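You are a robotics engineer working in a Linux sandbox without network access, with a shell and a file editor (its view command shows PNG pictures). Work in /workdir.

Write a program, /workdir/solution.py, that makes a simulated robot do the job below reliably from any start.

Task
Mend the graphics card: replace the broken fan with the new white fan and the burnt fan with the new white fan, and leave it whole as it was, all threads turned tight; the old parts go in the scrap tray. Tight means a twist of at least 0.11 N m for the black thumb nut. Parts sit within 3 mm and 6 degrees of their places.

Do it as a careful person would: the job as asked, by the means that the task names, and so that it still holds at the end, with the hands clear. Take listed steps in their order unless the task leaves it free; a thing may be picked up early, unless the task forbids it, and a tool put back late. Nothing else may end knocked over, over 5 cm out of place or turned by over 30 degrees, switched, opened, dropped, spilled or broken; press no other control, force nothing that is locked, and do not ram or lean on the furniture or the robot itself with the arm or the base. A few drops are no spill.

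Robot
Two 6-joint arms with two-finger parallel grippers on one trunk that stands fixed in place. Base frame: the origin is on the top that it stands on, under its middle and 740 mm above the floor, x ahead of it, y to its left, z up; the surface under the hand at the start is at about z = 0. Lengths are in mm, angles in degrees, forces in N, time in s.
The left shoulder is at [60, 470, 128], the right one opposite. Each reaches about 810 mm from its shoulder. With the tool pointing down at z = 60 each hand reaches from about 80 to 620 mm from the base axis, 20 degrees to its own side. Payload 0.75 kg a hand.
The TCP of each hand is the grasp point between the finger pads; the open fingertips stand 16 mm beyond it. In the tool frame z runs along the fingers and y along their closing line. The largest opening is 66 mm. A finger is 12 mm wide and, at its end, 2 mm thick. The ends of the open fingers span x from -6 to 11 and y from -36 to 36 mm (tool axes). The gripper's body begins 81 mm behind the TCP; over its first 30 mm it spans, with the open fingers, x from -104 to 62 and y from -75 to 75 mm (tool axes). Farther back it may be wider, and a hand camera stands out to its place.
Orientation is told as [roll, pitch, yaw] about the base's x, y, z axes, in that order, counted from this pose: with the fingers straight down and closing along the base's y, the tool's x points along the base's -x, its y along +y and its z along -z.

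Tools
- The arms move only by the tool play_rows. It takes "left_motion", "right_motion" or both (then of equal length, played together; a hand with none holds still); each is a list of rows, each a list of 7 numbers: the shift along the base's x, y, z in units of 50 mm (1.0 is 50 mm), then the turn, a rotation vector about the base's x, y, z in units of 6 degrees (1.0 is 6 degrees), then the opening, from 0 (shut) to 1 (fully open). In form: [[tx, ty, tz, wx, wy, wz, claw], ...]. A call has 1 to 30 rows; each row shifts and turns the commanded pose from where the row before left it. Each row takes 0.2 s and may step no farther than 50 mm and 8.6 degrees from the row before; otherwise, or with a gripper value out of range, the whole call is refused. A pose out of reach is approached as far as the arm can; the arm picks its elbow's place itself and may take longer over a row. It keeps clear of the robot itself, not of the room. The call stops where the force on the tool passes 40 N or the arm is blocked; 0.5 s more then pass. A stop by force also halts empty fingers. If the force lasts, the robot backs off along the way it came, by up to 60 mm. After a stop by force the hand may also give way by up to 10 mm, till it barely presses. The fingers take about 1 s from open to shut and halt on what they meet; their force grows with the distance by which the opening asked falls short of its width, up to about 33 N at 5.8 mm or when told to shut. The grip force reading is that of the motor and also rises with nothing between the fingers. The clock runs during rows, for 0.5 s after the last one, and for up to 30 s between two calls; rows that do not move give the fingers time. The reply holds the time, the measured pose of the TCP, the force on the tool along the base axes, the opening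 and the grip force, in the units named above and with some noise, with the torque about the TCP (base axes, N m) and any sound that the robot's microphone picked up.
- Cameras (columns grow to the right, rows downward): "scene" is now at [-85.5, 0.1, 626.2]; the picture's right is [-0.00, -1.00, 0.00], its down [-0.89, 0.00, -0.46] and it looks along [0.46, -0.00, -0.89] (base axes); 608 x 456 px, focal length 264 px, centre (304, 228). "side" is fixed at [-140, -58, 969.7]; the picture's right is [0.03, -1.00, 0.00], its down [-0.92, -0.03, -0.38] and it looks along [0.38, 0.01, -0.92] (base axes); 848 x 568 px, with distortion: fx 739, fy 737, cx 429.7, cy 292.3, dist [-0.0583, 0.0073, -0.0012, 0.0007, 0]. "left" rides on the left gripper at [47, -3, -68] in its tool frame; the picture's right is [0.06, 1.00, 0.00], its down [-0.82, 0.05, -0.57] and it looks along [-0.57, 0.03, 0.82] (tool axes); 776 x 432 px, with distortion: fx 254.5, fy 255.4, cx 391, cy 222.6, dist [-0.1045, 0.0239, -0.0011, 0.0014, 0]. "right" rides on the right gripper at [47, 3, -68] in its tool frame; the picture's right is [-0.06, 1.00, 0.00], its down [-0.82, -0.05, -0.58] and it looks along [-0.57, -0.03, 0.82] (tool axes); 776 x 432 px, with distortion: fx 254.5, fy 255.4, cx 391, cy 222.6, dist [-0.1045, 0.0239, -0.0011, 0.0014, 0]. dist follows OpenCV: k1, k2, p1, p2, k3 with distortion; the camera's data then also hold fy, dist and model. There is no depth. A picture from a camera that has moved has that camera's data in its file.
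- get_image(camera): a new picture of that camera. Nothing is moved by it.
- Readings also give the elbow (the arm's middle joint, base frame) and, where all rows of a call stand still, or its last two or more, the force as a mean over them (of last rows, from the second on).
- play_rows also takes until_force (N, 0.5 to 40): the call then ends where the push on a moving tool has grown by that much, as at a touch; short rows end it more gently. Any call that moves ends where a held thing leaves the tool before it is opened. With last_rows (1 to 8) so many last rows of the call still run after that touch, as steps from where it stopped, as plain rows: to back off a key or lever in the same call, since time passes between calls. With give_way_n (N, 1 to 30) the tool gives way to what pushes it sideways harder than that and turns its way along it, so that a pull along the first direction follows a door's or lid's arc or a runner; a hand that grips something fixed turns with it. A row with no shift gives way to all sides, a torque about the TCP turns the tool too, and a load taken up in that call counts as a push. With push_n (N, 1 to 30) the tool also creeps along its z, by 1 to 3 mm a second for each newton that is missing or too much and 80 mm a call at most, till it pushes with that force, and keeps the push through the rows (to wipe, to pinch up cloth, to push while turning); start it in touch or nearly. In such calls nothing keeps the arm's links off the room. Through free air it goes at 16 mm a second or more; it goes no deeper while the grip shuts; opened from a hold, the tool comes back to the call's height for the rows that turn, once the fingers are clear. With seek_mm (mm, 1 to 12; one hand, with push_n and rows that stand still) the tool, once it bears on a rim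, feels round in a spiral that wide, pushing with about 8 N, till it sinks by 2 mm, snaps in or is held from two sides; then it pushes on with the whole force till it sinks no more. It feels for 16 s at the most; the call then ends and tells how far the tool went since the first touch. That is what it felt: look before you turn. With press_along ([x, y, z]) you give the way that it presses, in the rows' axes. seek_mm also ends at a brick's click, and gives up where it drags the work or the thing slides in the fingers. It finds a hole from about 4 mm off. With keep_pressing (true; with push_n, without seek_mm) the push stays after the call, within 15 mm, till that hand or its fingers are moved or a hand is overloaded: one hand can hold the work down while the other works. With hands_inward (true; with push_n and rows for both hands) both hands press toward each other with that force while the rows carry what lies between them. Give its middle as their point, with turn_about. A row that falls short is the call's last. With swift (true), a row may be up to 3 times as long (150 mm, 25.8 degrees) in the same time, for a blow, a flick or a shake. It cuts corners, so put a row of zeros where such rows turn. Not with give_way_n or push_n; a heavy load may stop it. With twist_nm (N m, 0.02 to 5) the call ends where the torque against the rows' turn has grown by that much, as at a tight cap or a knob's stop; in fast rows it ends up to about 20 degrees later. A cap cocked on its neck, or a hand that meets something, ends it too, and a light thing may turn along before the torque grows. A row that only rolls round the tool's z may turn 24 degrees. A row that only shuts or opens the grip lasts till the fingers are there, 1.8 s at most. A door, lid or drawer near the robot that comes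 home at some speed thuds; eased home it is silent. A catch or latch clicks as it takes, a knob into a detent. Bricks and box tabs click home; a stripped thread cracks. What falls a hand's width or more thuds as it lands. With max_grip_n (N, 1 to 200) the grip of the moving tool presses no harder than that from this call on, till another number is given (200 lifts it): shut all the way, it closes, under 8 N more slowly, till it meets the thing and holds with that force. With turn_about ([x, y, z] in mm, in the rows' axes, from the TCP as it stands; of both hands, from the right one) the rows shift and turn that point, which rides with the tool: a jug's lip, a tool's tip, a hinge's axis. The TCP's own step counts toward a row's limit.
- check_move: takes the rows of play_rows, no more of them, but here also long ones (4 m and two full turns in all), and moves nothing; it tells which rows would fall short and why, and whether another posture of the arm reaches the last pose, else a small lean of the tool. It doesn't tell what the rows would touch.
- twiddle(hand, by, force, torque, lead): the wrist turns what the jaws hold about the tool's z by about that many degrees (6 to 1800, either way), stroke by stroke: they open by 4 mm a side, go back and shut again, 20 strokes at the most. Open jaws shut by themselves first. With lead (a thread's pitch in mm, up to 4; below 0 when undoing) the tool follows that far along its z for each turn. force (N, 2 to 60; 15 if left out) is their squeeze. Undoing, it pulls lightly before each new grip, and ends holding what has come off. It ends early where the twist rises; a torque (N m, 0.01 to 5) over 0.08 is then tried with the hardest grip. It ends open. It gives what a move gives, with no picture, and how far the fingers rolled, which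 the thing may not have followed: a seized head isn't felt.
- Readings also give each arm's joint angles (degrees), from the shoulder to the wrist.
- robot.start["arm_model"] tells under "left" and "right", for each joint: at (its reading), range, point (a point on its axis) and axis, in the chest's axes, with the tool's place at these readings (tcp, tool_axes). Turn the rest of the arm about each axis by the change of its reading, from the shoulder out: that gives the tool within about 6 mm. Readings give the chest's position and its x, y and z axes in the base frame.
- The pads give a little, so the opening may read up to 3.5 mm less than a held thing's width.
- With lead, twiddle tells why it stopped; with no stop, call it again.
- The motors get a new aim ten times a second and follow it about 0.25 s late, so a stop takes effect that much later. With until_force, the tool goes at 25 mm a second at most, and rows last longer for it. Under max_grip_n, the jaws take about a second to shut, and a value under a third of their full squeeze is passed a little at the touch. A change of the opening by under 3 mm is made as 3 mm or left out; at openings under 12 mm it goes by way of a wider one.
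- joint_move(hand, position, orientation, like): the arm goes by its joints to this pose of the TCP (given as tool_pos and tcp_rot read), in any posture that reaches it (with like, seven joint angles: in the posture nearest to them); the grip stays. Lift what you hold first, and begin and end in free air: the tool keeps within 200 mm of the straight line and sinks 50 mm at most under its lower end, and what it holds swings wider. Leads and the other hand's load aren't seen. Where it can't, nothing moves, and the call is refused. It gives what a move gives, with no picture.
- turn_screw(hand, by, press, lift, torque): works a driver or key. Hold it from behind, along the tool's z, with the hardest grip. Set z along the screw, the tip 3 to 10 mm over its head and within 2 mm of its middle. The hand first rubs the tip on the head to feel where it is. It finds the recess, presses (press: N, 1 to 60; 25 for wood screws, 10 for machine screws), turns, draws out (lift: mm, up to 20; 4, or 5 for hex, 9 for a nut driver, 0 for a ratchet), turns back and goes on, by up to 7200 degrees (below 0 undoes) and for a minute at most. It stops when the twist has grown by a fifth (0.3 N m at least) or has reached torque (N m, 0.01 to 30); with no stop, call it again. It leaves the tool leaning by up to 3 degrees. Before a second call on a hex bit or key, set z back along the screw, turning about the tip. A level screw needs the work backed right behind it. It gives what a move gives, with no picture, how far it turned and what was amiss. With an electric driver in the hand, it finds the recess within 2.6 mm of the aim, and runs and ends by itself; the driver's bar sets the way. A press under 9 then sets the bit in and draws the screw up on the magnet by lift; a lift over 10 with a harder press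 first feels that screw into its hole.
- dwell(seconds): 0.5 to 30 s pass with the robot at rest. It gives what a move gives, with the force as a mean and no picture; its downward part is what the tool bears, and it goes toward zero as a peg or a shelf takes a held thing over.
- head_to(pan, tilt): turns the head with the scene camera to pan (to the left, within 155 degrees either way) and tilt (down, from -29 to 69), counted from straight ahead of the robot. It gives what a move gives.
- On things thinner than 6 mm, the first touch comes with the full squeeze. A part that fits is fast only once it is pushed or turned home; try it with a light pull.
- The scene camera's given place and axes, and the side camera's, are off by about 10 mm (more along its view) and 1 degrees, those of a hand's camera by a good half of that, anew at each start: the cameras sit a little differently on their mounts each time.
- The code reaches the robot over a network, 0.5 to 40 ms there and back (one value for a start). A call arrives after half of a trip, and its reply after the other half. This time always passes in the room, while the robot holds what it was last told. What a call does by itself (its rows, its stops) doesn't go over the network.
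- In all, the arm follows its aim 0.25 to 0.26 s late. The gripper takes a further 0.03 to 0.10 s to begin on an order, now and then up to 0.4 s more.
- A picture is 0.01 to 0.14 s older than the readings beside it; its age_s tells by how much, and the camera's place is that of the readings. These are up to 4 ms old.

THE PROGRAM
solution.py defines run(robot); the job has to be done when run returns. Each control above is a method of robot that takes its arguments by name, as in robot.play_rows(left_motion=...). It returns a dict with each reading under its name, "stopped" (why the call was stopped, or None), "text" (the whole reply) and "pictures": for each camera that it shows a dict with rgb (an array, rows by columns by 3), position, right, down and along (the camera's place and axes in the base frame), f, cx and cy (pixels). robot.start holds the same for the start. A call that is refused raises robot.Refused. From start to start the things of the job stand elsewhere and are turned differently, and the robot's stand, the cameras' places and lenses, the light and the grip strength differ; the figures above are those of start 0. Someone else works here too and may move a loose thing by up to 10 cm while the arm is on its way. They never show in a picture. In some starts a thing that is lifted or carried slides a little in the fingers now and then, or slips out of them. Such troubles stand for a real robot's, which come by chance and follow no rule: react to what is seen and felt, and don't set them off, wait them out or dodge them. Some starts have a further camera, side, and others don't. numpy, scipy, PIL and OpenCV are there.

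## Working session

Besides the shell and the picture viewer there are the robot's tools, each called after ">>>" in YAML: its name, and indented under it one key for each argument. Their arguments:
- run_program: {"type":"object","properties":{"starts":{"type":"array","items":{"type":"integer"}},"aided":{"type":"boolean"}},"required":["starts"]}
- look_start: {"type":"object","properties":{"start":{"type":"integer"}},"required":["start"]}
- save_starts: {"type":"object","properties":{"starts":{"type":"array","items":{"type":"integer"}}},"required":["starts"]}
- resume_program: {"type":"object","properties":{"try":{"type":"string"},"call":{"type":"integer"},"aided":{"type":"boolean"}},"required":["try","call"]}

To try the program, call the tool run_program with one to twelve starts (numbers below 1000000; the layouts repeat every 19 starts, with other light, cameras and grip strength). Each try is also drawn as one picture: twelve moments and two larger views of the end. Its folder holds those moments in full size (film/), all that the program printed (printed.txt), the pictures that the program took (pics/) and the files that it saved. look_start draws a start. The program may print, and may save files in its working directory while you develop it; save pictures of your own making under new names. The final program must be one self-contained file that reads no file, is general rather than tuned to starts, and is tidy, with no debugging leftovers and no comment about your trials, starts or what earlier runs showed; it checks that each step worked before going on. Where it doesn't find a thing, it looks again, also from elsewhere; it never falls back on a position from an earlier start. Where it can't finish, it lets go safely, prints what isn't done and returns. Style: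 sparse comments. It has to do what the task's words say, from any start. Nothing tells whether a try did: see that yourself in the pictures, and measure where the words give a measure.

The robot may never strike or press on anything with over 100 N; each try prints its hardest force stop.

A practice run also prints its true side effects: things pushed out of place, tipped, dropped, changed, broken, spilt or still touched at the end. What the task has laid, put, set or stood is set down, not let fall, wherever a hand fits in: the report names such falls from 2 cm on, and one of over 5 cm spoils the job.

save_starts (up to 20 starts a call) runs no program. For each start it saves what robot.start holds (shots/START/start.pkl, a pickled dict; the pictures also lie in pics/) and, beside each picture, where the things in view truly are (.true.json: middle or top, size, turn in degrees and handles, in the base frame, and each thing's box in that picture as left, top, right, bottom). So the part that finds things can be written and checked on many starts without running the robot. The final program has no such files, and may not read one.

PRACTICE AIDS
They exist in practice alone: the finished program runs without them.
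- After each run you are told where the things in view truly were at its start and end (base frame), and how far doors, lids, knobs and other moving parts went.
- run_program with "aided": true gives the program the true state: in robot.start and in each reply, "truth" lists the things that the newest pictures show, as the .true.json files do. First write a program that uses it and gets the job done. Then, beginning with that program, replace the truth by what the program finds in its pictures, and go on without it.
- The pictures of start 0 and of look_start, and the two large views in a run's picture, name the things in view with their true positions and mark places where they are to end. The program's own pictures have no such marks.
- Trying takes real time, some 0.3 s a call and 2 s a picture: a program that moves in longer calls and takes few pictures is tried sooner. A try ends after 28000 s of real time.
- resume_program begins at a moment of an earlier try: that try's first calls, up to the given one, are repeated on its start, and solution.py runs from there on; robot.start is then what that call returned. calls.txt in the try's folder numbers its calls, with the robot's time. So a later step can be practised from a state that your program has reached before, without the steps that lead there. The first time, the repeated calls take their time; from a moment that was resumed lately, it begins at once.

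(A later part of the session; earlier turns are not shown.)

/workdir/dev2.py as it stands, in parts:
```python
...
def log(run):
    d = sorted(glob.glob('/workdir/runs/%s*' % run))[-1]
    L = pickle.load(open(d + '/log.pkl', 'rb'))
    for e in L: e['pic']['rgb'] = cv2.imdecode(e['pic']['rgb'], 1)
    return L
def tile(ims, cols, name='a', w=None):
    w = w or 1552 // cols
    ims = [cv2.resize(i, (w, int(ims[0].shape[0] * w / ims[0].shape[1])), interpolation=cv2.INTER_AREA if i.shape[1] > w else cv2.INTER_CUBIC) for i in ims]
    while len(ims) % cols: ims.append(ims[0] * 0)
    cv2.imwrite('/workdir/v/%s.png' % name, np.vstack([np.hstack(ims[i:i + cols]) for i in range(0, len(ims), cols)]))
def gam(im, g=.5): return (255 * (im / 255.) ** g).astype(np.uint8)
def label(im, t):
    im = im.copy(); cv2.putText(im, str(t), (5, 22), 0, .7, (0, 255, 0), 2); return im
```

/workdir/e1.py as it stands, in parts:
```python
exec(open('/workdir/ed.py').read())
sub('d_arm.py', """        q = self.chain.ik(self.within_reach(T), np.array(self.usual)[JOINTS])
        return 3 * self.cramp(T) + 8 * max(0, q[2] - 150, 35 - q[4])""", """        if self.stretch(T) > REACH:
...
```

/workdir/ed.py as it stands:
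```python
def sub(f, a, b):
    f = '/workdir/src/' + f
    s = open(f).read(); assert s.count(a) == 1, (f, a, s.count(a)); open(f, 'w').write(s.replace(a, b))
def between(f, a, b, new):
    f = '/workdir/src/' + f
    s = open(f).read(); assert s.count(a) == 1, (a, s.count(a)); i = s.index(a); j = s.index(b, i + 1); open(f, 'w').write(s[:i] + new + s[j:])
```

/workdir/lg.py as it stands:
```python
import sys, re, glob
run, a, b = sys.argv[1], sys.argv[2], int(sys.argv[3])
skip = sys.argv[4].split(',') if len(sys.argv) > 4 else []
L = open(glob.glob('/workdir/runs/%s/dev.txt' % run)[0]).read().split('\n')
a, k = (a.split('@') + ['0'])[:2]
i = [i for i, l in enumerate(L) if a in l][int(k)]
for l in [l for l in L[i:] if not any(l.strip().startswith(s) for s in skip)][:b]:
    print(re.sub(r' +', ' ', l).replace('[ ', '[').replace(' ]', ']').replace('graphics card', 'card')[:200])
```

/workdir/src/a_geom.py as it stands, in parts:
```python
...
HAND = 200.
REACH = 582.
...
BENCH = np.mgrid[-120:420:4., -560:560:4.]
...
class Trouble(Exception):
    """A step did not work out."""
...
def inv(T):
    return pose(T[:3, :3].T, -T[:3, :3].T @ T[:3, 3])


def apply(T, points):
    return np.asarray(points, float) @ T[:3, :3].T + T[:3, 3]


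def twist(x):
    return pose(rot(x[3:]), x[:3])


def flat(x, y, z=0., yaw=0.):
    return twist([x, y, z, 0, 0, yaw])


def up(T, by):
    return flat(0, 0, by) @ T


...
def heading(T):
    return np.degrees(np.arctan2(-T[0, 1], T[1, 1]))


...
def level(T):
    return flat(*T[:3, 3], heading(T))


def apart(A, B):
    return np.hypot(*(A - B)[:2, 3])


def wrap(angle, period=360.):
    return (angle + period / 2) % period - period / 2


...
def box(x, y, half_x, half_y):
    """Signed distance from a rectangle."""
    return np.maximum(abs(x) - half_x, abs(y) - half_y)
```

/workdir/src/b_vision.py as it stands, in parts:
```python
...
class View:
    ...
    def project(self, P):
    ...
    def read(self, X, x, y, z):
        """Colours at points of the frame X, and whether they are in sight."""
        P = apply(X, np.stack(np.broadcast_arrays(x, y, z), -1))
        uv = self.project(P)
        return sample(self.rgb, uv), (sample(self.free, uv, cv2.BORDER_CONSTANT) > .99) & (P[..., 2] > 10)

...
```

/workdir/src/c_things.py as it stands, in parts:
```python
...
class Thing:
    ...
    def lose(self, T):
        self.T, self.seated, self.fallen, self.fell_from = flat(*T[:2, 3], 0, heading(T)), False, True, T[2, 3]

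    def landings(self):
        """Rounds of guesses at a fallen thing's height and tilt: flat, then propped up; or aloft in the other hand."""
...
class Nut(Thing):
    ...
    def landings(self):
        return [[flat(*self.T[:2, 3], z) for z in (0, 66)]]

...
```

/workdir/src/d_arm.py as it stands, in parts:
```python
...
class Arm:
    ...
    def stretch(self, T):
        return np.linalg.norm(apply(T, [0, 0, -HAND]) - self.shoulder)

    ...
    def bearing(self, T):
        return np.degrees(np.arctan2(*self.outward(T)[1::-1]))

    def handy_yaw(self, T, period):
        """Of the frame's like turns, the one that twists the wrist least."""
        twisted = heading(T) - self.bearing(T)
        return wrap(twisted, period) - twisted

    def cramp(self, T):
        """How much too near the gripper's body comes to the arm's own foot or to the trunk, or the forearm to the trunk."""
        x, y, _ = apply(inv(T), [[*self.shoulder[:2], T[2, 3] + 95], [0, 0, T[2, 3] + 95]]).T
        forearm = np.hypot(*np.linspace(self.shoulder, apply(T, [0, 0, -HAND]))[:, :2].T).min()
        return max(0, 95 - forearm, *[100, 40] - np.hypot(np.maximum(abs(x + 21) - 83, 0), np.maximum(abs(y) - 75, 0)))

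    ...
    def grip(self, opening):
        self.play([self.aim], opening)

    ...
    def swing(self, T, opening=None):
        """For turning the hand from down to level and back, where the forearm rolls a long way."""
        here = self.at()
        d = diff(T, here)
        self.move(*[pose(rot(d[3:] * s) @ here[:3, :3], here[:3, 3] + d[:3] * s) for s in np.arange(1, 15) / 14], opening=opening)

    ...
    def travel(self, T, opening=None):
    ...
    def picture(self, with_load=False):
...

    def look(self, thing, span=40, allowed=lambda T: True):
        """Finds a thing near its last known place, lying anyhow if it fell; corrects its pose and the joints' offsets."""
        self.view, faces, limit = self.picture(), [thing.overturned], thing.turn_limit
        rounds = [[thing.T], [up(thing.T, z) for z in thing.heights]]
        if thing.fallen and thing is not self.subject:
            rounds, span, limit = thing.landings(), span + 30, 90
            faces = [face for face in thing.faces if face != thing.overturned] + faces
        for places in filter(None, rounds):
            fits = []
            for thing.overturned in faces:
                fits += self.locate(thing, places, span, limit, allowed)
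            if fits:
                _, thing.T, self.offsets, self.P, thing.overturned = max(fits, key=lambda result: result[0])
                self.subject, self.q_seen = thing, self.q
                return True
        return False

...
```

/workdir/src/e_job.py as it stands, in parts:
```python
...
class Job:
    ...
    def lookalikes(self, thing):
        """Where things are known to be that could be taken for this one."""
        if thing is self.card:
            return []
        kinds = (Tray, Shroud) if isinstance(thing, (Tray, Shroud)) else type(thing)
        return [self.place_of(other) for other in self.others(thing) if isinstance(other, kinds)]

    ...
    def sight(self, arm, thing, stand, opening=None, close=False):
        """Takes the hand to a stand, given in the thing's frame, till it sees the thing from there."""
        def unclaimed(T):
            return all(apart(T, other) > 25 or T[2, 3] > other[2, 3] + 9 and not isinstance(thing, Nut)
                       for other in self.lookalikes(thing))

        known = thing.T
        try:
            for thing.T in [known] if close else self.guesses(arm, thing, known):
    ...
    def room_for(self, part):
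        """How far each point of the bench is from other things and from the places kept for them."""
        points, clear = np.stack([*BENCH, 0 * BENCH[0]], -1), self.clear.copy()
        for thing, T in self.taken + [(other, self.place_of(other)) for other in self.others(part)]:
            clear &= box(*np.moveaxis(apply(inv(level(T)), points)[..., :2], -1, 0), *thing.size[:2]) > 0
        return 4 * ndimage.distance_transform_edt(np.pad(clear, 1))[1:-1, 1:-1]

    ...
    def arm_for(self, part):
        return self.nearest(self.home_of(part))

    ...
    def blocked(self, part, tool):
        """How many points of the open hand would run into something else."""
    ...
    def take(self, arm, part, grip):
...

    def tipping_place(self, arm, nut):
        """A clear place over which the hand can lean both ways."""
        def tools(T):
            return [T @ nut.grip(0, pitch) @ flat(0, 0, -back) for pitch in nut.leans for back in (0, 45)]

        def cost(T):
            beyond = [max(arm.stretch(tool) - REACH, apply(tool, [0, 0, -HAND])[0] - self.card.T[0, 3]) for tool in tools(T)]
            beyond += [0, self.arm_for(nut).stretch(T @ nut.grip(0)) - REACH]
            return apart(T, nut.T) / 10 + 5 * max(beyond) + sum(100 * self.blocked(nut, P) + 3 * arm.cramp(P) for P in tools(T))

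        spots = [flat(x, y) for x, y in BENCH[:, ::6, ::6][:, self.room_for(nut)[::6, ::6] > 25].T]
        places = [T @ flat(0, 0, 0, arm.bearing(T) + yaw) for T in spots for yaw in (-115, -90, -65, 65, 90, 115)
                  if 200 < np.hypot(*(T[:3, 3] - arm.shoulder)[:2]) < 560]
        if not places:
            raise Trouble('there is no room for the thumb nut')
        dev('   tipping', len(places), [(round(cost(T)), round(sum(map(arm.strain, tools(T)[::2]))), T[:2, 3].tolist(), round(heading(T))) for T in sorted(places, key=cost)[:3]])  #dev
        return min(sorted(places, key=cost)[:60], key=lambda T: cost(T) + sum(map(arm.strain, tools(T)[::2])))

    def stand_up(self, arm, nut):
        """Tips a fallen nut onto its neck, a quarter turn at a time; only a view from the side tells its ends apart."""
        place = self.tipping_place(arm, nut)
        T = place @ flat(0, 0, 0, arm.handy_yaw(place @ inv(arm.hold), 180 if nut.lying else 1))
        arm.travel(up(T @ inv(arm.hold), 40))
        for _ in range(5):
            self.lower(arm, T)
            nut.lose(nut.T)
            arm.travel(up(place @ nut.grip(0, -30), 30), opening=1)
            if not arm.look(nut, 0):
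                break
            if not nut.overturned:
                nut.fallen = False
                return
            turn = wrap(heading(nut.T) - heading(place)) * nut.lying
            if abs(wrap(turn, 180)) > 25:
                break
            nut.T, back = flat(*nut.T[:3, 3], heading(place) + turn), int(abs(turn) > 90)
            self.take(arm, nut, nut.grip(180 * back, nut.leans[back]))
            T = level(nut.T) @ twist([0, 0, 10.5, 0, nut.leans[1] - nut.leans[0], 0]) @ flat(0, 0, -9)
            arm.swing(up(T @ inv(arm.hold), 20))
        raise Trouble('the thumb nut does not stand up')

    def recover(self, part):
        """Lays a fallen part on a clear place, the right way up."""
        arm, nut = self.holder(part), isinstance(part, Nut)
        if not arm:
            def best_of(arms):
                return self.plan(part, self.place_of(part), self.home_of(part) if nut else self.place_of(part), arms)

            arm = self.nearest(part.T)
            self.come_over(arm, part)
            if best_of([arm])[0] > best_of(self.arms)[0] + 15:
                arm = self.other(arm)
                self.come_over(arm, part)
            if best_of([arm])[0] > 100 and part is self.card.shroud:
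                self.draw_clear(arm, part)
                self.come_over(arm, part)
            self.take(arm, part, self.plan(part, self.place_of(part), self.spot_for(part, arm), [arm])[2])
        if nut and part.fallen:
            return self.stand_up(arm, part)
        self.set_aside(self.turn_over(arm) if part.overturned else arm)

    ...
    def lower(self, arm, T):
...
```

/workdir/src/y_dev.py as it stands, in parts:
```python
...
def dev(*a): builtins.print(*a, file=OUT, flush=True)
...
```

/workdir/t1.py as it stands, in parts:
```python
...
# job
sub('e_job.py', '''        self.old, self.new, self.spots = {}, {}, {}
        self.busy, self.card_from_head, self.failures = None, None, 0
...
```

```bash
cd /workdir; python3 lg.py '072_start200' STEP 150 settle,call | cut -c1-200
```

```text
STEP drop thumb nut t 283.9
 plan 0 left yaw 0 pitch 0 [0. 0.]
 look #0 left thumb nut [(0.84, [-2.0, 1.0, 0.0, 0.0])] [(52, 0.95, 0.3), (48, 0.87, 0.3)] off [-0.3 -0.3 1. 3. 0.5 -0.6] T [-26.3 273.1 1. -114.6 0.]
 plan 0 left yaw 0 pitch 0 [0. 0.]
 look #1 left thumb nut [(0.8, [-5.0, 2.0, 0.0, 0.0])] [(52, 0.9, 0.3), (52, 0.9, 0.3)] off [-0.4 -0.2 1. 3.1 0.8 -0.6] T [-25.3 275.5 1. -114.6 0.]
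 TEXT 297.5 heard: thud
 dropped: the thumb nut slipped out of the fingers
DROP #1 [154. 225.] [([136.0, 286.0, 8.0], 90, -25), ([-27.0, 186.0, 9.0], 0, -61)]
PRINT drop: test drop
STEP drop thumb nut t 299.9
 look #2 left thumb nut OVER0.5 [(1.13, [79.0, 26.0, 0.0, 71.0]), (1.12, [-66.0, -4.0, 0.0, 71.0])] [(52, 0.75, 0.9), (52, 0.74, 1.0)] off [-0.5 0.1 1.2 3.2 0.8 -0.6] T [203.2 164.6 0.6 107.8 0.]
 look #2 left thumb nut OVER1 [(1.13, [79.0, 26.0, 0.0, 71.0]), (1.12, [-66.0, -4.0, 0.0, 71.0])] [(35, 0.83, 0.3), (40, 0.66, 1.2)] off [-0.4 -0. 1.2 3.2 0.5 -0.6] T [129.7 286.2 0.8 -0. 0.]
 look #2 left thumb nut [(1.13, [79.0, 26.0, 0.0, 71.0]), (1.12, [-66.0, -4.0, 0.0, 71.0])] [(38, 0.62, 1.1), (31, 0.74, 0.3)] off [-0.4 -0.2 0.9 3.4 0.9 -0.7] T [129.3 285.3 -0.2 0. 0.]
 NOT SEEN look #3 left thumb nut OVER0.5 [(0.79, [-6.0, 7.0, 0.0, 0.0]), (0.79, [-19.0, 15.0, 0.0, 0.0])] [(34, 0.42, 0.3), (30, 0.36, 0.3)]
 candidates thumb nut [(1.07, [127.0, 290.0]), (0.8, [159.0, 161.0]), (0.78, [193.0, 172.0]), (0.62, [210.0, 230.0]), (0.59, [183.0, 151.0])]
 look #5 left thumb nut [(1.03, [-2.0, -0.0, 0.0, 71.0]), (0.89, [-14.0, -1.0, 66.0, 71.0])] [(38, 0.68, 0.3), (35, 0.62, 0.2)] off [-0.6 0.2 0.8 3.8 1.2 -0.7] T [121.5 299.5 47.1 0. 0.]
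 look #5 left thumb nut OVER1 [(1.03, [-2.0, -0.0, 0.0, 71.0]), (0.89, [-14.0, -1.0, 66.0, 71.0])] [(38, 0.68, 0.3), (36, 0.64, 0.3)] off [-0.6 0.2 0.9 3.8 1.1 -0.6] T [121.5 299.6 52.3 0. 0.]
 look #5 left thumb nut OVER0.5 [(1.03, [-2.0, -0.0, 0.0, 71.0]), (0.89, [-14.0, -1.0, 66.0, 71.0])] [(68, 0.93, 0.3), (68, 0.93, 0.3)] off [-0.5 0.3 0.8 2.9 1.4 -0.6] T [127.1 292.8 -1.3 -115.7 0.]
 plan 7 left yaw 90 pitch 3 [0. 4.]
 plan 7 left yaw 90 pitch 3 [0. 4.]
 plan 7 left yaw 90 pitch 3 [0. 4.]
 plan 7 left yaw 90 pitch 3 [0. 4.]
 look #6 left thumb nut OVER0.5 [(0.89, [2.0, 0.0, -0.0, 0.0])] [(65, 0.88, 0.3), (61, 0.82, 0.3)] off [-0.9 -0.1 0.8 2.6 1.5 -0.6] T [130.2 292. -2.5 -115.3 0.]
 tipping 618 [(17, 0, [-24.0, 232.0], 136), (17, 0, [-24.0, 232.0], 161), (17, 0, [-24.0, 232.0], -174)]
 put thumb nut [-0.3 -4.36 -3.68 -0.58 -0.17 -1.14]
 TRUE [([-25.0, 222.0, 8.0], 90, -136), ([-27.0, 186.0, 9.0], 0, -61)]
 look #7 left thumb nut [(1.24, [-6.0, 1.0, 0.0, -134.0])] [(46, 0.72, 0.5), (46, 0.72, 0.5)] off [-1. -0.2 0.8 2.4 1.7 -0.5] T [-25.1 226.9 -0.6 -0. 0.]
 look #7 left thumb nut OVER1 [(1.24, [-6.0, 1.0, 0.0, -134.0])] [(43, 0.63, 0.7), (43, 0.63, 0.7)] off [-0.9 0.1 0.8 2.4 1.5 -0.5] T [-24.6 226.7 0.2 -0. 0.]
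 NOT SEEN look #7 left thumb nut OVER0.5 [(1.24, [-6.0, 1.0, 0.0, -134.0])] [(40, 0.59, 0.6), (39, 0.57, 0.5)]
PRINT result [-25. 227.] [([-25.0, 222.0, 8.0], 90, -136), ([-27.0, 186.0, 9.0], 0, -61)] failures 1
STEP drop thumb nut t 357.6
 plan 0 left yaw 0 pitch 0 [0. 0.]
 look #8 left thumb nut [(0.88, [-11.0, 7.0, 0.0, 0.0])] [(44, 0.79, 0.3), (44, 0.79, 0.3)] off [-1.1 -0. 0.9 2.6 1.7 -0.5] T [-25.9 195.2 0.6 -109.3 0.]
 plan 0 left yaw 0 pitch 0 [0. 0.]
 look #9 left thumb nut [(0.82, [-3.0, 2.0, 0.0, 0.0])] [(57, 0.97, 0.3), (57, 0.97, 0.3)] off [-1.1 0. 0.9 2.8 2.1 -0.5] T [-25.4 196.7 0.3 -109.3 0.]
 TEXT 382.4 heard: thud
 dropped: the thumb nut slipped out of the fingers
DROP #9 [138. 168.] [([-25.0, 222.0, 8.0], 90, -136), ([128.0, 253.0, 8.0], 90, -114)]
PRINT drop: test drop
STEP drop thumb nut t 384.9
 look #10 left thumb nut OVER0.5 [(0.94, [-53.0, 49.0, 0.0, 105.0]), (0.81, [-38.0, 35.0, 66.0, 105.0])] [(55, 0.79, 0.9), (53, 0.77, 0.9)] off [-1.2 0.2 1. 2.9 2. -0.5] T [194.5 117.2 0.6 106.1 0.]
 NOT SEEN look #10 left thumb nut OVER1 [(0.94, [-53.0, 49.0, 0.0, 105.0]), (0.81, [-38.0, 35.0, 66.0, 105.0])] [(33, 0.53, 0.6), (31, 0.56, 0.4)]
 look #10 left thumb nut [(0.94, [-53.0, 49.0, 0.0, 105.0]), (0.81, [-38.0, 35.0, 66.0, 105.0])] [(36, 0.58, 0.9), (36, 0.58, 0.9)] off [-1.1 -0.1 0.8 2.8 1.9 -0.5] T [157.9 239.4 -0.1 0. 0.]
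 NOT SEEN look #11 left thumb nut OVER0.5 [(0.83, [-13.0, 13.0, -0.0, 0.0]), (0.72, [39.0, -14.0, -0.0, 0.0])] [(33, 0.46, 0.6), (33, 0.45, 0.4)]
 candidates thumb nut [(0.79, [201.0, 188.0]), (0.74, [146.0, 45.0]), (0.67, [170.0, 66.0]), (0.64, [166.0, 189.0]), (0.59, [125.0, 262.0])]
 candidates thumb nut [(0.92, [133.0, 252.0]), (0.89, [225.0, 202.0]), (0.87, [269.0, 403.0]), (0.85, [182.0, 354.0]), (0.81, [238.0, 418.0])]
 look #14 left thumb nut [(1.17, [-11.0, -13.0, 0.0, 105.0]), (0.93, [-17.0, -16.0, 66.0, 105.0])] [(38, 0.67, 0.2), (37, 0.66, 0.2)] off [-1.2 0.2 0.7 3.1 2.3 -0.6] T [123.8 271.4 51.9 0. 0.]
 look #14 left thumb nut OVER1 [(1.17, [-11.0, -13.0, 0.0, 105.0]), (0.93, [-17.0, -16.0, 66.0, 105.0])] [(38, 0.67, 0.2), (37, 0.66, 0.2)] off [-1.2 0.2 0.8 3.1 2.2 -0.5] T [123.8 271.6 57. 0. 0.]
 look #14 left thumb nut OVER0.5 [(1.17, [-11.0, -13.0, 0.0, 105.0]), (0.93, [-17.0, -16.0, 66.0, 105.0])] [(81, 0.88, 0.2), (81, 0.88, 0.2)] off [-1.1 0.2 0.9 2.8 2. -0.5] T [121.7 264. -0.4 -23. 0.]
 look #15 left thumb nut OVER0.5 [(1.15, [0.0, 0.0, 0.0, 0.0])] [(65, 0.88, 0.3), (65, 0.88, 0.3)] off [-1.2 0.1 1. 2.6 2.1 -0.4] T [122. 265.4 -0.6 -22.9 0.]
 plan 5 left yaw 0 pitch 0 [3. 0.]
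 plan 5 left yaw 0 pitch 0 [3. 0.]
 plan 5 left yaw 0 pitch 0 [3. 0.]
 plan 5 left yaw 0 pitch 0 [3. 0.]
 look #16 left thumb nut OVER0.5 [(1.07, [2.0, 0.0, 0.0, 0.0])] [(63, 0.88, 0.3), (63, 0.88, 0.3)] off [-1.2 -0.2 1.1 2.7 1.9 -0.4] T [121.9 263.3 -1.2 -22.8 0.]
 tipping 606 [(21, 0, [-48.0, 136.0], -173), (21, 0, [-48.0, 136.0], 7), (23, 0, [-48.0, 112.0], -172)]
 put thumb nut [0.79 0.59 -3.07 0.66 -0.4 -0.33]
 TRUE [([-25.0, 222.0, 8.0], 90, -136), ([-51.0, 128.0, 8.0], 90, 96)]
 look #17 left thumb nut [(1.3, [-4.0, -2.0, 0.0, 173.0])] [(51, 0.78, 0.6), (51, 0.78, 0.6)] off [-1.3 -0.7 1. 2.8 1.8 -0.4] T [-52.2 134.4 -0.8 -0. 0.]
 look #17 left thumb nut OVER1 [(1.3, [-4.0, -2.0, 0.0, 173.0])] [(51, 0.75, 0.5), (51, 0.75, 0.6)] off [-1.3 -0.7 1. 2.8 1.8 -0.4] T [-53.6 134.3 -0.8 -0. 0.]
 look #17 left thumb nut OVER0.5 [(1.3, [-4.0, -2.0, 0.0, 173.0])] [(68, 1.0, 0.5), (52, 0.66, 0.7)] off [-1.4 -0.7 1. 3.1 2. -0.4] T [-53.6 134.8 -0.8 -173.5 0.]
 look #18 left thumb nut OVER0.5 [(0.8, [-3.0, -2.0, 0.0, 0.0])] [(54, 0.75, 0.2), (38, 0.49, 0.2)] off [-1. -0.7 0.7 3.4 1.5 -0.3] T [-53.1 132. -0.7 -173.3 0.]
 put thumb nut [0.04 -3.25 3.04 -1.02 0.17 0.15]
 TRUE [([-25.0, 222.0, 8.0], 90, -136), ([-43.0, 128.0, 9.0], 0, 119)]
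 look #19 left thumb nut [(1.22, [-22.0, -2.0, 0.0, 173.0])] [(55, 0.85, 0.4), (44, 0.69, 0.6)] off [-1.1 -0.7 0.8 3.1 1.2 -0.4] T [-46.5 131.2 0.1 -0. 0.]
 NOT SEEN look #19 left thumb nut OVER1 [(1.22, [-22.0, -2.0, 0.0, 173.0])] [(36, 0.53, 0.6), (26, 0.39, 0.9)]
 NOT SEEN look #19 left thumb nut OVER0.5 [(1.22, [-22.0, -2.0, 0.0, 173.0])] [(37, 0.53, 0.7), (35, 0.5, 0.6)]
PRINT result [-46. 131.] [([-25.0, 222.0, 8.0], 90, -136), ([-43.0, 128.0, 9.0], 0, 119)] failures 1
STEP drop thumb nut t 474.0
 plan 0 left yaw -105 pitch 0 [0. 0.]
 look #20 left thumb nut [(1.22, [1.0, 2.0, 0.0, 0.0])] [(40, 0.73, 0.3), (39, 0.7, 0.3)] off [-1.2 -0.5 1.6 3.6 0.9 -0.4] T [-24.4 234.9 0.7 -0. 0.]
 plan 0 left yaw -105 pitch 0 [0. 0.]
 look #21 left thumb nut [(1.27, [2.0, 2.0, 0.0, 0.0])] [(36, 0.6, 0.4), (33, 0.57, 0.3)] off [-0.9 -0.8 1.1 2.8 0.9 -0.4] T [-22.3 231.6 0.2 -0. 0.]
PRINT drop: the fingers did not close on the thumb nut
STEP drop thumb nut t 489.2
 plan 3 left yaw -135 pitch 0 [0. 0.]
 look #22 left thumb nut [(1.25, [-0.0, -6.0, 0.0, 0.0])] [(41, 0.73, 0.4), (40, 0.73, 0.4)] off [-0.9 -0.7 1.5 2.9 0.6 -0.4] T [-21.8 227.1 1.6 -0. 0.]
 plan 3 left yaw -135 pitch 0 [0. 0.]
 look #23 left thumb nut [(1.19, [2.0, 1.0, 0.0, 0.0])] [(34, 0.57, 0.3), (34, 0.57, 0.3)] off [-0.9 -0.5 1.4 2.7 0.5 -0.4] T [-20.8 227.7 2.6 -0. 0.]
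 dropped: the thumb nut slipped out of the fingers
DROP #23 [21. 225.] [([-57.0, 214.0, 8.0], 90, -20), ([-43.0, 128.0, 9.0], 0, 119)]
PRINT drop: test drop
STEP drop thumb nut t 510.0
 look #24 left thumb nut OVER0.5 [(1.07, [-69.0, 15.0, 0.0, -14.0]), (1.04, [-45.0, 21.0, 66.0, -14.0])] [(69, 0.97, 0.7), (64, 0.9, 0.7)] off [-1. -0.5 1. 2.9 0.8 -0.4] T [-59.3 217.6 -1.7 70.3 0.]
 NOT SEEN look #24 left thumb nut OVER1 [(1.07, [-69.0, 15.0, 0.0, -14.0]), (1.04, [-45.0, 21.0, 66.0, -14.0])] [(35, 0.58, 0.7), (35, 0.56, 1.6)]
 look #24 left thumb nut [(1.07, [-69.0, 15.0, 0.0, -14.0]), (1.04, [-45.0, 21.0, 66.0, -14.0])] [(41, 0.66, 1.5), (39, 0.63, 1.3)] off [-0.9 -0.8 1.1 2.6 0.4 -0.4] T [-25. 161.5 43.3 0. 0.]
 look #25 left thumb nut OVER0.5 [(1.09, [2.0, 1.0, 0.0, 0.0])] [(72, 0.89, 0.3), (72, 0.89, 0.3)] off [-1. -0.5 0.6 2.8 1.1 -0.4] T [-58.5 216.6 -2.2 70.5 0.]
 plan 1 left yaw 180 pitch 0 [-3. 0.]
 plan 1 left yaw 180 pitch 0 [-3. 0.]
 plan 1 left yaw 180 pitch 0 [-3. 0.]
 plan 1 left yaw 180 pitch 0 [-3. 0.]
 NOT SEEN look #26 left thumb nut OVER0.5 [] []
PRINT drop: the thumb nut is not to be seen
STEP drop thumb nut t 522.5
 look #27 left thumb nut [(1.18, [-17.0, -72.0, 2.0, -70.0]), (1.01, [1.0, -47.0, 68.0, -70.0])] [(40, 0.66, 0.8), (36, 0.58, 0.7)] off [-0.8 -0.7 0.5 2.7 1.2 -0.3] T [-42.9 161.2 46.2 0. 0.]
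 look #27 left thumb nut OVER1 [(1.18, [-17.0, -72.0, 2.0, -70.0]), (1.01, [1.0, -47.0, 68.0, -70.0])] [(38, 0.61, 0.7), (37, 0.61, 0.8)] off [-0.9 -0.3 0.6 2.7 1.1 -0.4] T [5.2 176.6 1. -0. 0.]
 look #27 left thumb nut OVER0.5 [(1.18, [-17.0, -72.0, 2.0, -70.0]), (1.01, [1.0, -47.0, 68.0, -70.0])] [(69, 0.97, 0.7), (69, 0.97, 0.7)] off [-0.9 -0.8 0.6 2.8 1. -0.4] T [4.2 171.9 -1. -172.7 0.]
 look #28 left thumb nut OVER0.5 [(1.21, [1.0, 0.0, 0.0, 0.0])] [(68, 0.94, 0.3), (68, 0.94, 0.3)] off [-0.8 -0.8 0.5 2.7 1. -0.5] T [3.2 170.9 -1.2 -173.1 0.]
 plan 2 left yaw 90 pitch 0 [0. 3.]
 plan 2 left yaw 90 pitch 0 [0. 3.]
 plan 2 left yaw 90 pitch 0 [0. 3.]
 plan 2 left yaw 90 pitch 0 [0. 3.]
 look #29 left thumb nut OVER0.5 [(1.18, [2.0, -2.0, -0.0, 0.0])] [(61, 0.84, 0.3), (34, 0.47, 0.3)] off [-0.8 -0.7 0.7 2.7 1. -0.5] T [2.8 170.6 -1.1 -172.9 0.]
 tipping 606 [(7, 0, [-24.0, 232.0], 136), (7, 0, [-24.0, 232.0], 161), (7, 0, [-24.0, 232.0], -174)]
 put thumb nut [-0.04 -0.12 -1.25 0.06 -0.03 -0.17]
 TRUE [([-22.0, 231.0, 8.0], 90, -135), ([-43.0, 128.0, 9.0], 0, 119)]
 look #30 left thumb nut [(1.23, [-10.0, 0.0, 0.0, -135.0])] [(49, 0.77, 0.5), (33, 0.52, 0.6)] off [-0.9 -0.6 0.7 2.7 0.8 -0.6] T [-23.2 231. 0.5 -0. 0.]
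 look #30 left thumb nut OVER1 [(1.23, [-10.0, 0.0, 0.0, -135.0])] [(51, 0.75, 0.5), (44, 0.65, 0.5)] off [-0.9 -0.6 0.7 2.6 0.7 -0.6] T [-23.7 231.8 0.9 -0. 0.]
 NOT SEEN look #30 left thumb nut OVER0.5 [(1.23, [-10.0, 0.0, 0.0, -135.0])] [(41, 0.57, 0.6), (40, 0.57, 0.6)]
 look #31 left thumb nut OVER1 [(0.97, [2.0, -3.0, 0.0, 0.0])] [(32, 0.57, 0.2), (27, 0.48, 0.2)] off [-0.9 -1.3 0.7 2.5 1. -0.6] T [-25.2 230.7 0.7 135.5 0.]
 put thumb nut [-0.53 0.72 4.25 0.29 0.82 0.11]
 TRUE [([-21.0, 229.0, 9.0], 0, -113), ([-43.0, 128.0, 9.0], 0, 119)]
 look #32 left thumb nut [(1.18, [-21.0, -1.0, 0.0, -136.0]), (0.65, [1.0, -34.0, 66.0, -136.0])] [(55, 0.86, 0.4), (35, 0.55, 0.7)] off [-0.9 -1.1 0.9 1.9 0.1 -0.6] T [-20.7 228. 0.7 -0. 0.]
 look #32 left thumb nut OVER0.5 [(1.18, [-21.0, -1.0, 0.0, -136.0]), (0.65, [1.0, -34.0, 66.0, -136.0])] [(55, 0.65, 0.9), (53, 0.63, 0.8)] off [-1.4 -2.9 -0.3 3.6 1.8 -0.6] T [-28.5 224.2 -2. -91.1 
 look #32 left thumb nut OVER1 [(1.18, [-21.0, -1.0, 0.0, -136.0]), (0.65, [1.0, -34.0, 66.0, -136.0])] [(41, 0.55, 0.7), (38, 0.58, 0.9)] off [-0.7 -1. 0.8 2.2 1.3 -0.5] T [-3.3 256.9 65.3 0. 0.]
PRINT result [-21. 228.] [([-21.0, 229.0, 9.0], 0, -113), ([-43.0, 128.0, 9.0], 0, 119)] failures 3
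STEP drop thumb nut t 590.8
 plan 3 left yaw -135 pitch 0 [0. 0.]
 look #33 left thumb nut [(0.82, [6.0, -4.0, 0.0, 0.0])] [(45, 0.8, 0.3), (45, 0.8, 0.3)] off [-1. -0.7 1. 2.2 0.4 -0.6] T [-42.4 129.7 1. -0. 0.]
 plan 3 left yaw -135 pitch 0 [0. 0.]
 FELL SHORT [-0.2 3.08 8.12 -0.79 -12.67 -25.81]
 look #34 left thumb nut [(0.84, [2.0, 2.0, 0.0, 0.0])] [(45, 0.8, 0.3), (45, 0.8, 0.3)] off [-1. -0.5 1. 2.4 0.7 -0.7] T [-42.4 131.9 1. -0. 0.]
 dropped: the thumb nut slipped out of the fingers
DROP #34 [138. 50.] [([-21.0, 229.0, 9.0], 0, -113), ([161.0, 77.0, 68.0], 90, 115)]
PRINT drop: test drop
STEP drop thumb nut t 618.1
 NOT SEEN look #35 left thumb nut OVER0.5 [(0.92, [35.0, 12.0, 66.0, -41.0]), (0.7, [37.0, 14.0, 0.0, -41.0])] [(37, 0.51, 0.4), (37, 0.5, 0.3)]
 NOT SEEN look #35 left thumb nut OVER1 [(0.92, [35.0, 12.0, 66.0, -41.0]), (0.7, [37.0, 14.0, 0.0, -41.0])] [(25, 0.45, 0.3), (26, 0.4, 0.5)]
 NOT SEEN look #35 left thumb nut [(0.92, [35.0, 12.0, 66.0, -41.0]), (0.7, [37.0, 14.0, 0.0, -41.0])] [(22, 0.39, 0.3), (21, 0.38, 0.4)]
 candidates thumb nut [(0.69, [172.0, 78.0]), (0.57, [142.0, 54.0]), (0.51, [166.0, 47.0]), (0.49, [50.0, 2.0]), (0.47, [192.0, 144.0])]
 candidates thumb nut [(1.07, [-20.0, 229.0]), (0.95, [191.0, 78.0]), (0.9, [226.0, 200.0]), (0.85, [183.0, 353.0]), (0.81, [182.0, 249.0])]
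 look #38 left thumb nut OVER0.5 [(0.84, [-68.0, 5.0, 0.0, -41.0]), (0.77, [-55.0, -9.0, 0.0, -41.0])] [(51, 0.57, 0.5), (43, 0.61, 0.5)] off [-1. 0.1 1.2 2.4 0.9 -0.7] T [165.8 63.8 0.9 113.1 0.]
 NOT SEEN look #38 left thumb nut OVER1 [(0.84, [-68.0, 5.0, 0.0, -41.0]), (0.77, [-55.0, -9.0, 0.0, -41.0])] [(34, 0.55, 0.6), (31, 0.48, 0.6)]
 NOT SEEN look #38 left thumb nut [(0.84, [-68.0, 5.0, 0.0, -41.0]), (0.77, [-55.0, -9.0, 0.0, -41.0])] [(33, 0.57, 0.6), (32, 0.57, 0.6)]
 plan 1231 left yaw 180 pitch 15 [1. -0.]
 plan 1231 left yaw 180 pitch 15 [1. -0.]
 plan 1231 left yaw 180 pitch 15 [1. -0.]
 plan 1238 left yaw 180 pitch 15 [1. -0.]
 NOT SEEN look #39 left thumb nut OVER0.5 [(0.7, [-7.0, -10.0, 0.0, 0.0])] [(30, 0.43, 1.0), (25, 0.36, 1.1)]
PRINT drop: the thumb nut is not to be seen
STEP drop thumb nut t 640.8
 NOT SEEN look #40 left thumb nut [(0.97, [19.0, -2.0, 65.0, -113.0]), (0.75, [18.0, -6.0, -1.0, -113.0])] [(35, 0.58, 0.2), (29, 0.52, 0.2)]
 NOT SEEN look #40 left thumb nut OVER1 [(0.97, [19.0, -2.0, 65.0, -113.0]), (0.75, [18.0, -6.0, -1.0, -113.0])] [(34, 0.57, 0.2), (29, 0.5, 0.2)]
 NOT SEEN look #40 left thumb nut OVER0.5 [(0.97, [19.0, -2.0, 65.0, -113.0]), (0.75, [18.0, -6.0, -1.0, -113.0])] [(37, 0.48, 0.4), (36, 0.48, 0.3)]
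 candidates thumb nut [(0.81, [160.0, 82.0]), (0.64, [243.0, -44.0]), (0.57, [163.0, 56.0]), (0.56, [134.0, 57.0]), (0.55, [208.0, 133.0])]
 candidates thumb nut [(1.12, [-22.0, 232.0]), (0.95, [227.0, 203.0]), (0.95, [265.0, 405.0]), (0.94, [192.0, 75.0]), (0.94, [208.0, 340.0])]
 NOT SEEN look #43 left thumb nut [(0.9, [21.0, 21.0, 65.0, -113.0]), (0.88, [13.0, 30.0, -1.0, -113.0])] [(30, 0.51, 0.7), (31, 0.49, 0.7)]
 NOT SEEN look #43 left thumb nut OVER1 [(0.9, [21.0, 21.0, 65.0, -113.0]), (0.88, [13.0, 30.0, -1.0, -113.0])] [(32, 0.52, 0.8), (32, 0.52, 0.8)]
 NOT SEEN look #43 left thumb nut OVER0.5 [(0.9, [21.0, 21.0, 65.0, -113.0]), (0.88, [13.0, 30.0, -1.0, -113.0])] [(41, 0.57, 0.6), (39, 0.54, 0.6)]
 NOT SEEN look #44 left thumb nut [(0.94, [8.0, 57.0, 65.0, -113.0]), (0.85, [-31.0, 71.0, -1.0, -113.0])] [(33, 0.52, 0.6), (33, 0.52, 0.6)]
```

```bash
cd /workdir; cat show.py; cat > t15.py <<'EOF'
import sys
exec(open('/workdir/dev2.py').read())
L=log(sys.argv[1]); ims=[]
for i,p in eval(sys.argv[2]):
    e=L[i]; v=View(e['pic']); X=inv(e['at']@e['M']); u,w=v.project(apply(X,p)).round().astype(int)
    u,w=np.clip(u,45,730),np.clip(w,45,385)
    ims.append(label(gam(cv2.resize(v.rgb[w-45:w+45,u-45:u+45,::-1].astype(np.uint8),None,fx=4,fy=4,interpolation=cv2.INTER_CUBIC)),i))
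tile(ims,4)
EOF
python3 t15.py 072_start200 '[(7,[-25,227,9]),(17,[-53,134,9]),(19,[-46,131,9]),(30,[-23,231,9]),(31,[-23,231,9]),(32,[-21,228,9]),(35,[161,77,68]),(40,[161,77,68])]'
```

```text
import sys
exec(open('/workdir/dev2.py').read())
L = log(sys.argv[1]); idx = eval(sys.argv[2]); cols = int(sys.argv[3]) if len(sys.argv) > 3 else 3
tile([label(cv2.resize(L[i]['pic']['rgb'][..., ::-1], (776, 432)), i) for i in idx], cols)
```

View /workdir/v/a.png

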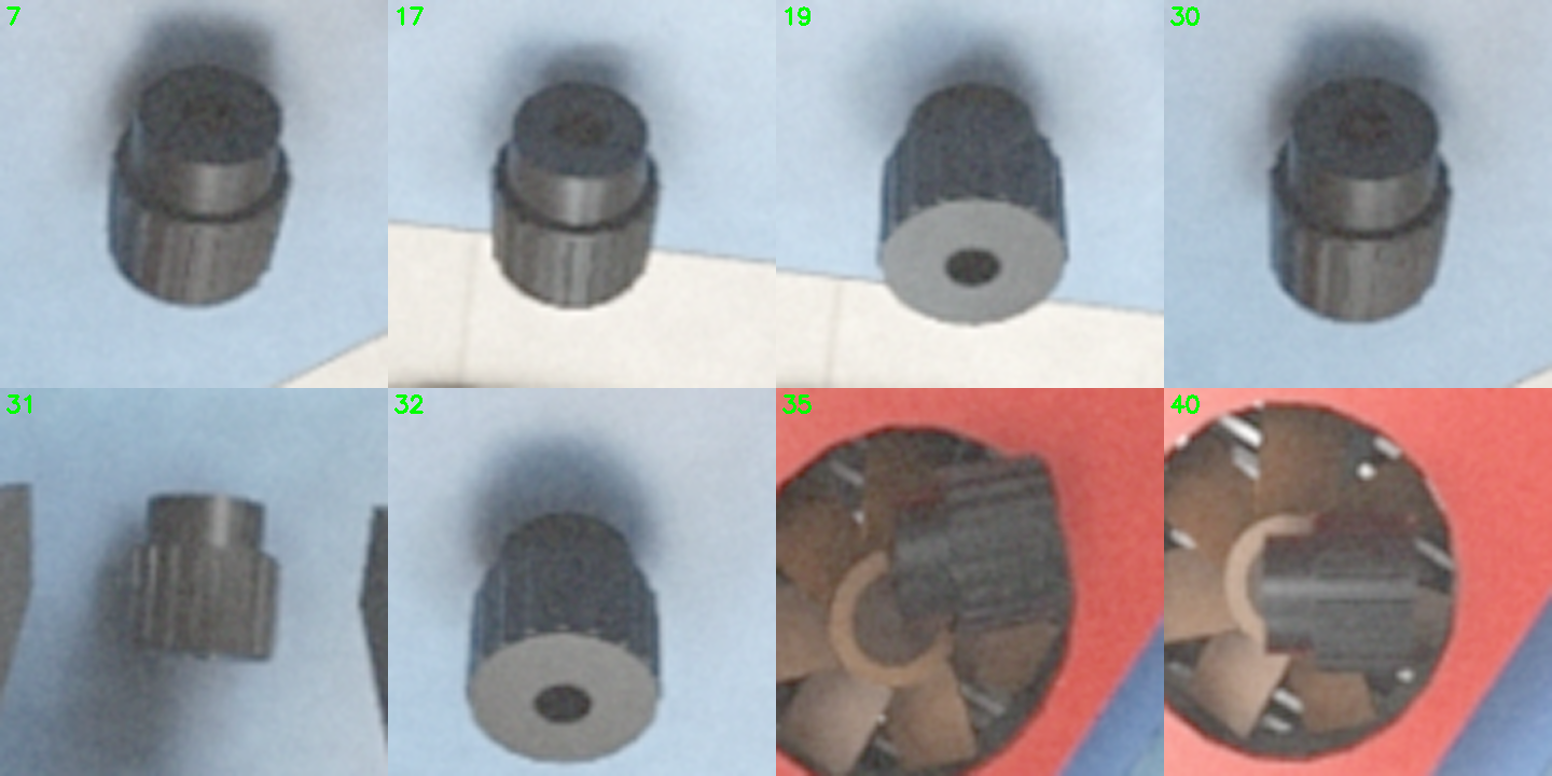

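```bash
cd /workdir; python3 - <<'EOF'
exec(open('ed.py').read())
between('d_arm.py', "    def look(self, thing, span=40", "        for places in filter(None, rounds):", '''    def look(self, thing, span=40, allowed=lambda T: True, may_lie=None):
        """Finds a thing near its last known place, lying anyhow if it fell; corrects its pose and the joints' offsets."""
        self.view, faces, limit = self.picture(), [thing.overturned], thing.turn_limit
        rounds = [[thing.T], [up(thing.T, z) for z in thing.heights]]
        if thing.fallen and thing is not self.subject:
            rounds, span, limit = thing.landings(), span + 30, 90
            faces = sorted(may_lie or thing.faces, key=lambda face: face == thing.overturned)
''')
between('e_job.py', "    def tipping_place(self, arm, nut):", "    def recover(self, part):", '''    def tipping_place(self, arm, nut):
        """A clear place over which the hand can lean both ways."""
        def tools(T):
            return [T @ nut.grip(0, pitch) @ flat(0, 0, -back) for pitch in nut.leans for back in (0, 45)]

        (x, y), room, options = BENCH[:, ::6, ::6], self.room_for(nut)[::6, ::6], []
        usable = (room > 20) & (np.hypot(x, y) > 155) & (abs(np.hypot(x - arm.shoulder[0], y - arm.shoulder[1]) - 380) < 180)
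        for (x, y, room), yaw in itertools.product(np.c_[x[usable], y[usable], room[usable]], (-115, -90, -65, 65, 90, 115)):
            T = flat(x, y, 0, arm.bearing(flat(x, y)) + yaw)
            beyond = [max(arm.stretch(tool) - REACH, apply(tool, [0, 0, -HAND])[0] - self.card.T[0, 3]) for tool in tools(T)]
            cost = apart(T, nut.T) / 10 - min(room, 60) + 5 * max(0, *beyond, self.arm_for(nut).stretch(T @ nut.grip(0)) - REACH)
            options.append((cost + sum(100 * self.blocked(nut, tool) + 3 * arm.cramp(tool) for tool in tools(T)), T))
        if not options:
            raise Trouble('there is no room for the thumb nut')
        options = sorted(options, key=lambda option: option[0])[:60]
        dev('   tipping', len(options), [(round(c), round(sum(map(arm.strain, tools(T)[::2]))), T[:2, 3].tolist(), round(heading(T))) for c, T in options[:3]])  #dev
        return min(options, key=lambda option: option[0] + sum(map(arm.strain, tools(option[1])[::2])))[1]

    def examine(self, arm, nut, place):
        """From above it shows whether the nut lies or stands, and from the side on which end."""
        for pitch, faces in ((20, nut.faces), (-30, (0, 1))):
            nut.lose(nut.T)
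            arm.travel(up(place @ nut.grip(0, pitch), 35), opening=1)
            arm.subject = None
            if not arm.look(nut, 0, may_lie=faces):
                raise Trouble('the thumb nut is not to be seen')
            if nut.lying:
                break

    def stand_up(self, arm, nut):
        """Tips a fallen nut onto its neck, a quarter turn at a time."""
        place = self.tipping_place(arm, nut)
        T = place @ flat(0, 0, 0, arm.handy_yaw(place @ inv(arm.hold), 180 if nut.lying else 1))
        arm.travel(up(T @ inv(arm.hold), 40))
        for _ in range(5):
            self.lower(arm, T)
            self.examine(arm, nut, place)
            nut.fallen, turn = bool(nut.overturned), wrap(heading(nut.T) - heading(place)) * nut.lying
            if not nut.fallen:
                return
            if abs(wrap(turn, 180)) > 25:
                break
            nut.T, back = flat(*nut.T[:3, 3], heading(place) + turn), int(abs(turn) > 90)
            self.take(arm, nut, nut.grip(180 * back, nut.leans[back]))
            T = level(nut.T) @ twist([0, 0, 10.5, 0, nut.leans[1] - nut.leans[0], 0]) @ flat(0, 0, -9)
            arm.swing(up(T @ inv(arm.hold), 20))
        raise Trouble('the thumb nut does not stand up')

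''')
sub('e_job.py', '''        def unclaimed(T):
            return all(apart(T, other) > 25 or T[2, 3] > other[2, 3] + 9 and not isinstance(thing, Nut)
                       for other in self.lookalikes(thing))
''', '''        def unclaimed(T):
            if isinstance(thing, Nut):
                within_card = T[2, 3] < 35 and box(*apply(inv(self.card.T), T[:3, 3])[:2], 110, 30) < 0
                return not within_card and all(apart(T, other) > 16 for other in self.lookalikes(thing))
            return all(apart(T, other) > 25 or T[2, 3] > other[2, 3] + 9 for other in self.lookalikes(thing))
''')
EOF
python3 build.py exp_t.py; python3 lg.py '072_start200' 'look #44' 150 settle,call,NOT,plan,cand | cut -c1-180 | head -30
```

```text
 look #44 left thumb nut OVER0.5 [(0.94, [8.0, 57.0, 65.0, -113.0]), (0.85, [-31.0, 71.0, -1.0, -113.0])] [(51, 0.73, 0.6), (51, 0.73, 0.6)] off [-1. 0.1 1.1 2.4 0.9 -0.7] T [186.5
 look #45 left thumb nut OVER0.5 [(1.06, [-36.0, -29.0, -0.0, 0.0]), (0.85, [-26.0, 12.0, 0.0, 0.0])] [(51, 0.72, 0.6), (41, 0.58, 0.7)] off [-1. 0. 1. 2.4 1.1 -0.7] T [161.6 209. 
 look #47 left thumb nut [(0.7, [42.0, -70.0, -1.0, -113.0]), (0.67, [30.0, -25.0, -1.0, -113.0])] [(37, 0.66, 0.2), (30, 0.54, 0.2)] off [-1.1 0.2 0.8 2.2 1.3 -0.7] T [210.4 367.2
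 look #47 left thumb nut OVER1 [(0.7, [42.0, -70.0, -1.0, -113.0]), (0.67, [30.0, -25.0, -1.0, -113.0])] [(37, 0.66, 0.2), (28, 0.5, 0.3)] off [-1.1 0. 1.1 2.2 1.1 -0.7] T [209.6 3
 look #48 left thumb nut [(0.61, [9.0, 10.0, 0.0, 0.0]), (0.59, [40.0, 40.0, 0.0, 0.0])] [(35, 0.64, 0.4), (34, 0.62, 0.3)] off [-1.1 0. 1.2 2.2 1.2 -0.7] T [219.8 373.6 0.5 -0. 0.
PRINT drop: the thumb nut is not to be seen
STEP drop thumb nut t 693.6
 look #53 left thumb nut OVER1 [(0.83, [-67.0, -7.0, 65.0, 0.0]), (0.67, [-39.0, -18.0, -1.0, 0.0])] [(37, 0.66, 0.3), (37, 0.66, 0.3)] off [-1.2 -0.5 1. 2.5 1.2 -0.7] T [191.7 180
 look #53 left thumb nut [(0.83, [-67.0, -7.0, 65.0, 0.0]), (0.67, [-39.0, -18.0, -1.0, 0.0])] [(34, 0.61, 0.4), (33, 0.59, 0.4)] off [-1.1 0.3 1.4 2.2 0.9 -0.7] T [223.6 240.9 0.9
 look #57 left thumb nut OVER0.5 [(0.76, [61.0, 43.0, -1.0, 0.0]), (0.74, [61.0, -5.0, -1.0, 0.0])] [(47, 0.68, 0.9), (46, 0.66, 0.8)] off [-1.2 -0.6 1.3 2.5 1.1 -0.7] T [211.8 379
 look #58 left thumb nut OVER0.5 [(0.75, [-30.0, -39.0, 0.0, 0.0]), (0.61, [-7.0, 2.0, 0.0, 0.0])] [(54, 0.59, 0.5), (53, 0.58, 0.5)] off [-1.5 -0.7 1.2 1.4 1.4 -0.8] T [218.9 381.
PRINT drop: the thumb nut is not to be seen
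STEP drop thumb nut t 746.9
 look #60 left thumb nut OVER1 [(0.74, [-25.0, -44.0, 0.0, -159.0]), (0.73, [16.0, -47.0, 0.0, -159.0])] [(34, 0.61, 0.4), (33, 0.59, 0.5)] off [-1.5 -0.7 1. 1.4 1.5 -0.8] T [218.2
 look #64 left thumb nut OVER1 [(0.7, [13.0, -42.0, 0.0, -159.0]), (0.7, [14.0, -3.0, 0.0, -159.0])] [(34, 0.61, 0.3), (33, 0.59, 0.3)] off [-1.5 -0.9 1.1 1.4 1.5 -0.7] T [254.7 41
 look #65 left thumb nut OVER1 [(0.64, [-34.0, 19.0, 0.0, 0.0]), (0.58, [2.0, -3.0, 0.0, 0.0])] [(39, 0.63, 0.6), (39, 0.62, 0.6)] off [-1.5 -0.8 1.1 1.2 1.7 -0.7] T [254.9 414.4 -
 look #66 left thumb nut OVER1 [(0.81, [1.0, -4.0, 0.0, 0.0]), (0.81, [12.0, 9.0, 0.0, 0.0])] [(35, 0.57, 0.4), (32, 0.52, 0.4)] off [-1.9 -1.1 1.4 1.5 1.7 -0.7] T [255.4 413.1 -1.
 TEXT 791.4 stopped in row 8 (left hand): the force on the tool passed its limit at 47 N (the readings are from after the stop); the commanded pose is now the measured one
PRINT drop: stopped in row 8 (left hand): the force on the tool passed its limit at 47 N (the readings are from after the stop); the commanded pose is now the measured one
STEP drop thumb nut t 794.7
 look #67 left thumb nut OVER1 [(0.73, [-37.0, 19.0, 0.0, 0.0]), (0.72, [-1.0, 1.0, -0.0, 0.0])] [(37, 0.62, 0.2), (33, 0.6, 0.3)] off [-2. -1.3 1.5 2.3 1.2 -0.6] T [255.6 412.1 -1
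PRINT drop: the thumb nut is not to be seen
STEP drop thumb nut t 800.9
 look #69 left thumb nut [(0.73, [-0.0, -3.0, 1.0, 0.0]), (0.73, [-36.0, 15.0, 1.0, 0.0])] [(34, 0.61, 0.4), (35, 0.57, 0.3)] off [-1.9 -1.2 1.6 2.2 1.1 -0.6] T [259. 411.1 0.8 -0.
 look #70 left thumb nut [(0.77, [-5.0, -3.0, 0.0, 0.0])] [(29, 0.49, 0.4), (27, 0.46, 0.4)] off [-2.2 -1.3 1.1 2.2 1.1 -0.6] T [258.2 410.8 0.6 -0. 0.]
 TEXT 814.9 stopped in row 7 (left hand): the force on the tool passed its limit at 46 N (the readings are from after the stop); the commanded pose is now the measured one
PRINT drop: stopped in row 7 (left hand): the force on the tool passed its limit at 46 N (the readings are from after the stop); the commanded pose is now the measured one
STEP drop thumb nut t 818.2
 look #71 left thumb nut [(0.72, [2.0, -1.0, 0.0, 0.0]), (0.72, [15.0, 36.0, 0.0, 0.0])] [(34, 0.57, 0.2), (32, 0.57, 0.2)] off [-2.1 -1.1 1.3 2.5 1.8 -0.6] T [257.5 410.8 0.8 -0. 
PRINT drop: the thumb nut is not to be seen
```

>>> resume_program:
  try: "067_start203"
  call: 207
  aided: true

```text
start 203: the program ran to its end; ended at 741 s after 285 calls; force stops 0; side effects: none; picture: runs/073_start203/film.png
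truly, at the start (base frame, mm): clamped graphics card middle [191.0, 23.0, 36.0], turned -81.0 degrees; white fan middle [196.0, 369.0, 10.0], turned -82.0 degrees; white fan middle [191.0, 23.0, 54.0], turned -81.0 degrees; white fan middle [208.0, 286.0, 10.0], turned -82.0 degrees; red shroud middle [191.0, 23.0, 59.0], turned -81.0 degrees; black thumb nut middle [176.0, 121.0, 72.0], turned -81.0 degrees; black thumb nut middle [206.0, -75.0, 72.0], turned -81.0 degrees; broken fan middle [182.0, 80.0, 54.0], turned -81.0 degrees; burnt fan middle [200.0, -34.0, 54.0], turned -81.0 degrees; vga scrap top [207.0, -289.0, 4.0], turned -119.0 degrees; graphics card leaflet middle [437.0, 11.0, 133.0], turned -85.0 degrees; scrap tray middle [207.0, -289.0, 14.0], turned -119.0 degrees; spares tray middle [202.0, 328.0, 6.0], turned -82.0 degrees; yellow cloth middle [293.0, -587.0, 18.0], its own corners [[178.0, -602.0, 2.0], [280.0, -582.0, 1.0], [345.0, -509.0, 6.0], [255.0, -639.0, 2.0]], 22% lying open
truly, at the end (base frame, mm): clamped graphics card middle [191.0, 23.0, 36.0], turned -81.0 degrees; white fan middle [196.0, 369.0, 10.0], turned -82.0 degrees; white fan middle [191.0, 23.0, 54.0], turned -81.0 degrees; white fan middle [208.0, 286.0, 10.0], turned -82.0 degrees; red shroud middle [191.0, 23.0, 59.0], turned -81.0 degrees; black thumb nut middle [-25.0, 254.0, 9.0], turned -114.0 degrees; black thumb nut middle [37.0, -174.0, 9.0], turned -63.0 degrees; broken fan middle [182.0, 80.0, 54.0], turned -81.0 degrees; burnt fan middle [200.0, -34.0, 54.0], turned -81.0 degrees; vga scrap top [207.0, -289.0, 4.0], turned -119.0 degrees; yellow cloth middle [293.0, -587.0, 18.0], its own corners [[178.0, -602.0, 2.0], [280.0, -582.0, 1.0], [345.0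, -509.0, 6.0], [255.0, -639.0, 2.0]], 22% lying open; spares tray middle [202.0, 328.0, 6.0], turned -82.0 degrees; scrap tray middle [207.0, -289.0, 14.0], turned -119.0 degrees; orange staff t-shirt middle [327.0, 697.0, 48.0], its own corners (two of the hem, then the upper outer ends) [[336.0, 603.0, 8.0], [308.0, 707.0, 6.0], [457.0, 617.0, 16.0], [268.0, 628.0, 5.0]], the middle of its top edge [360.0, 808.0, 8.0], 12% lying open; wash basket middle [350.0, 705.0, 35.0], turned -90.0 degrees
```

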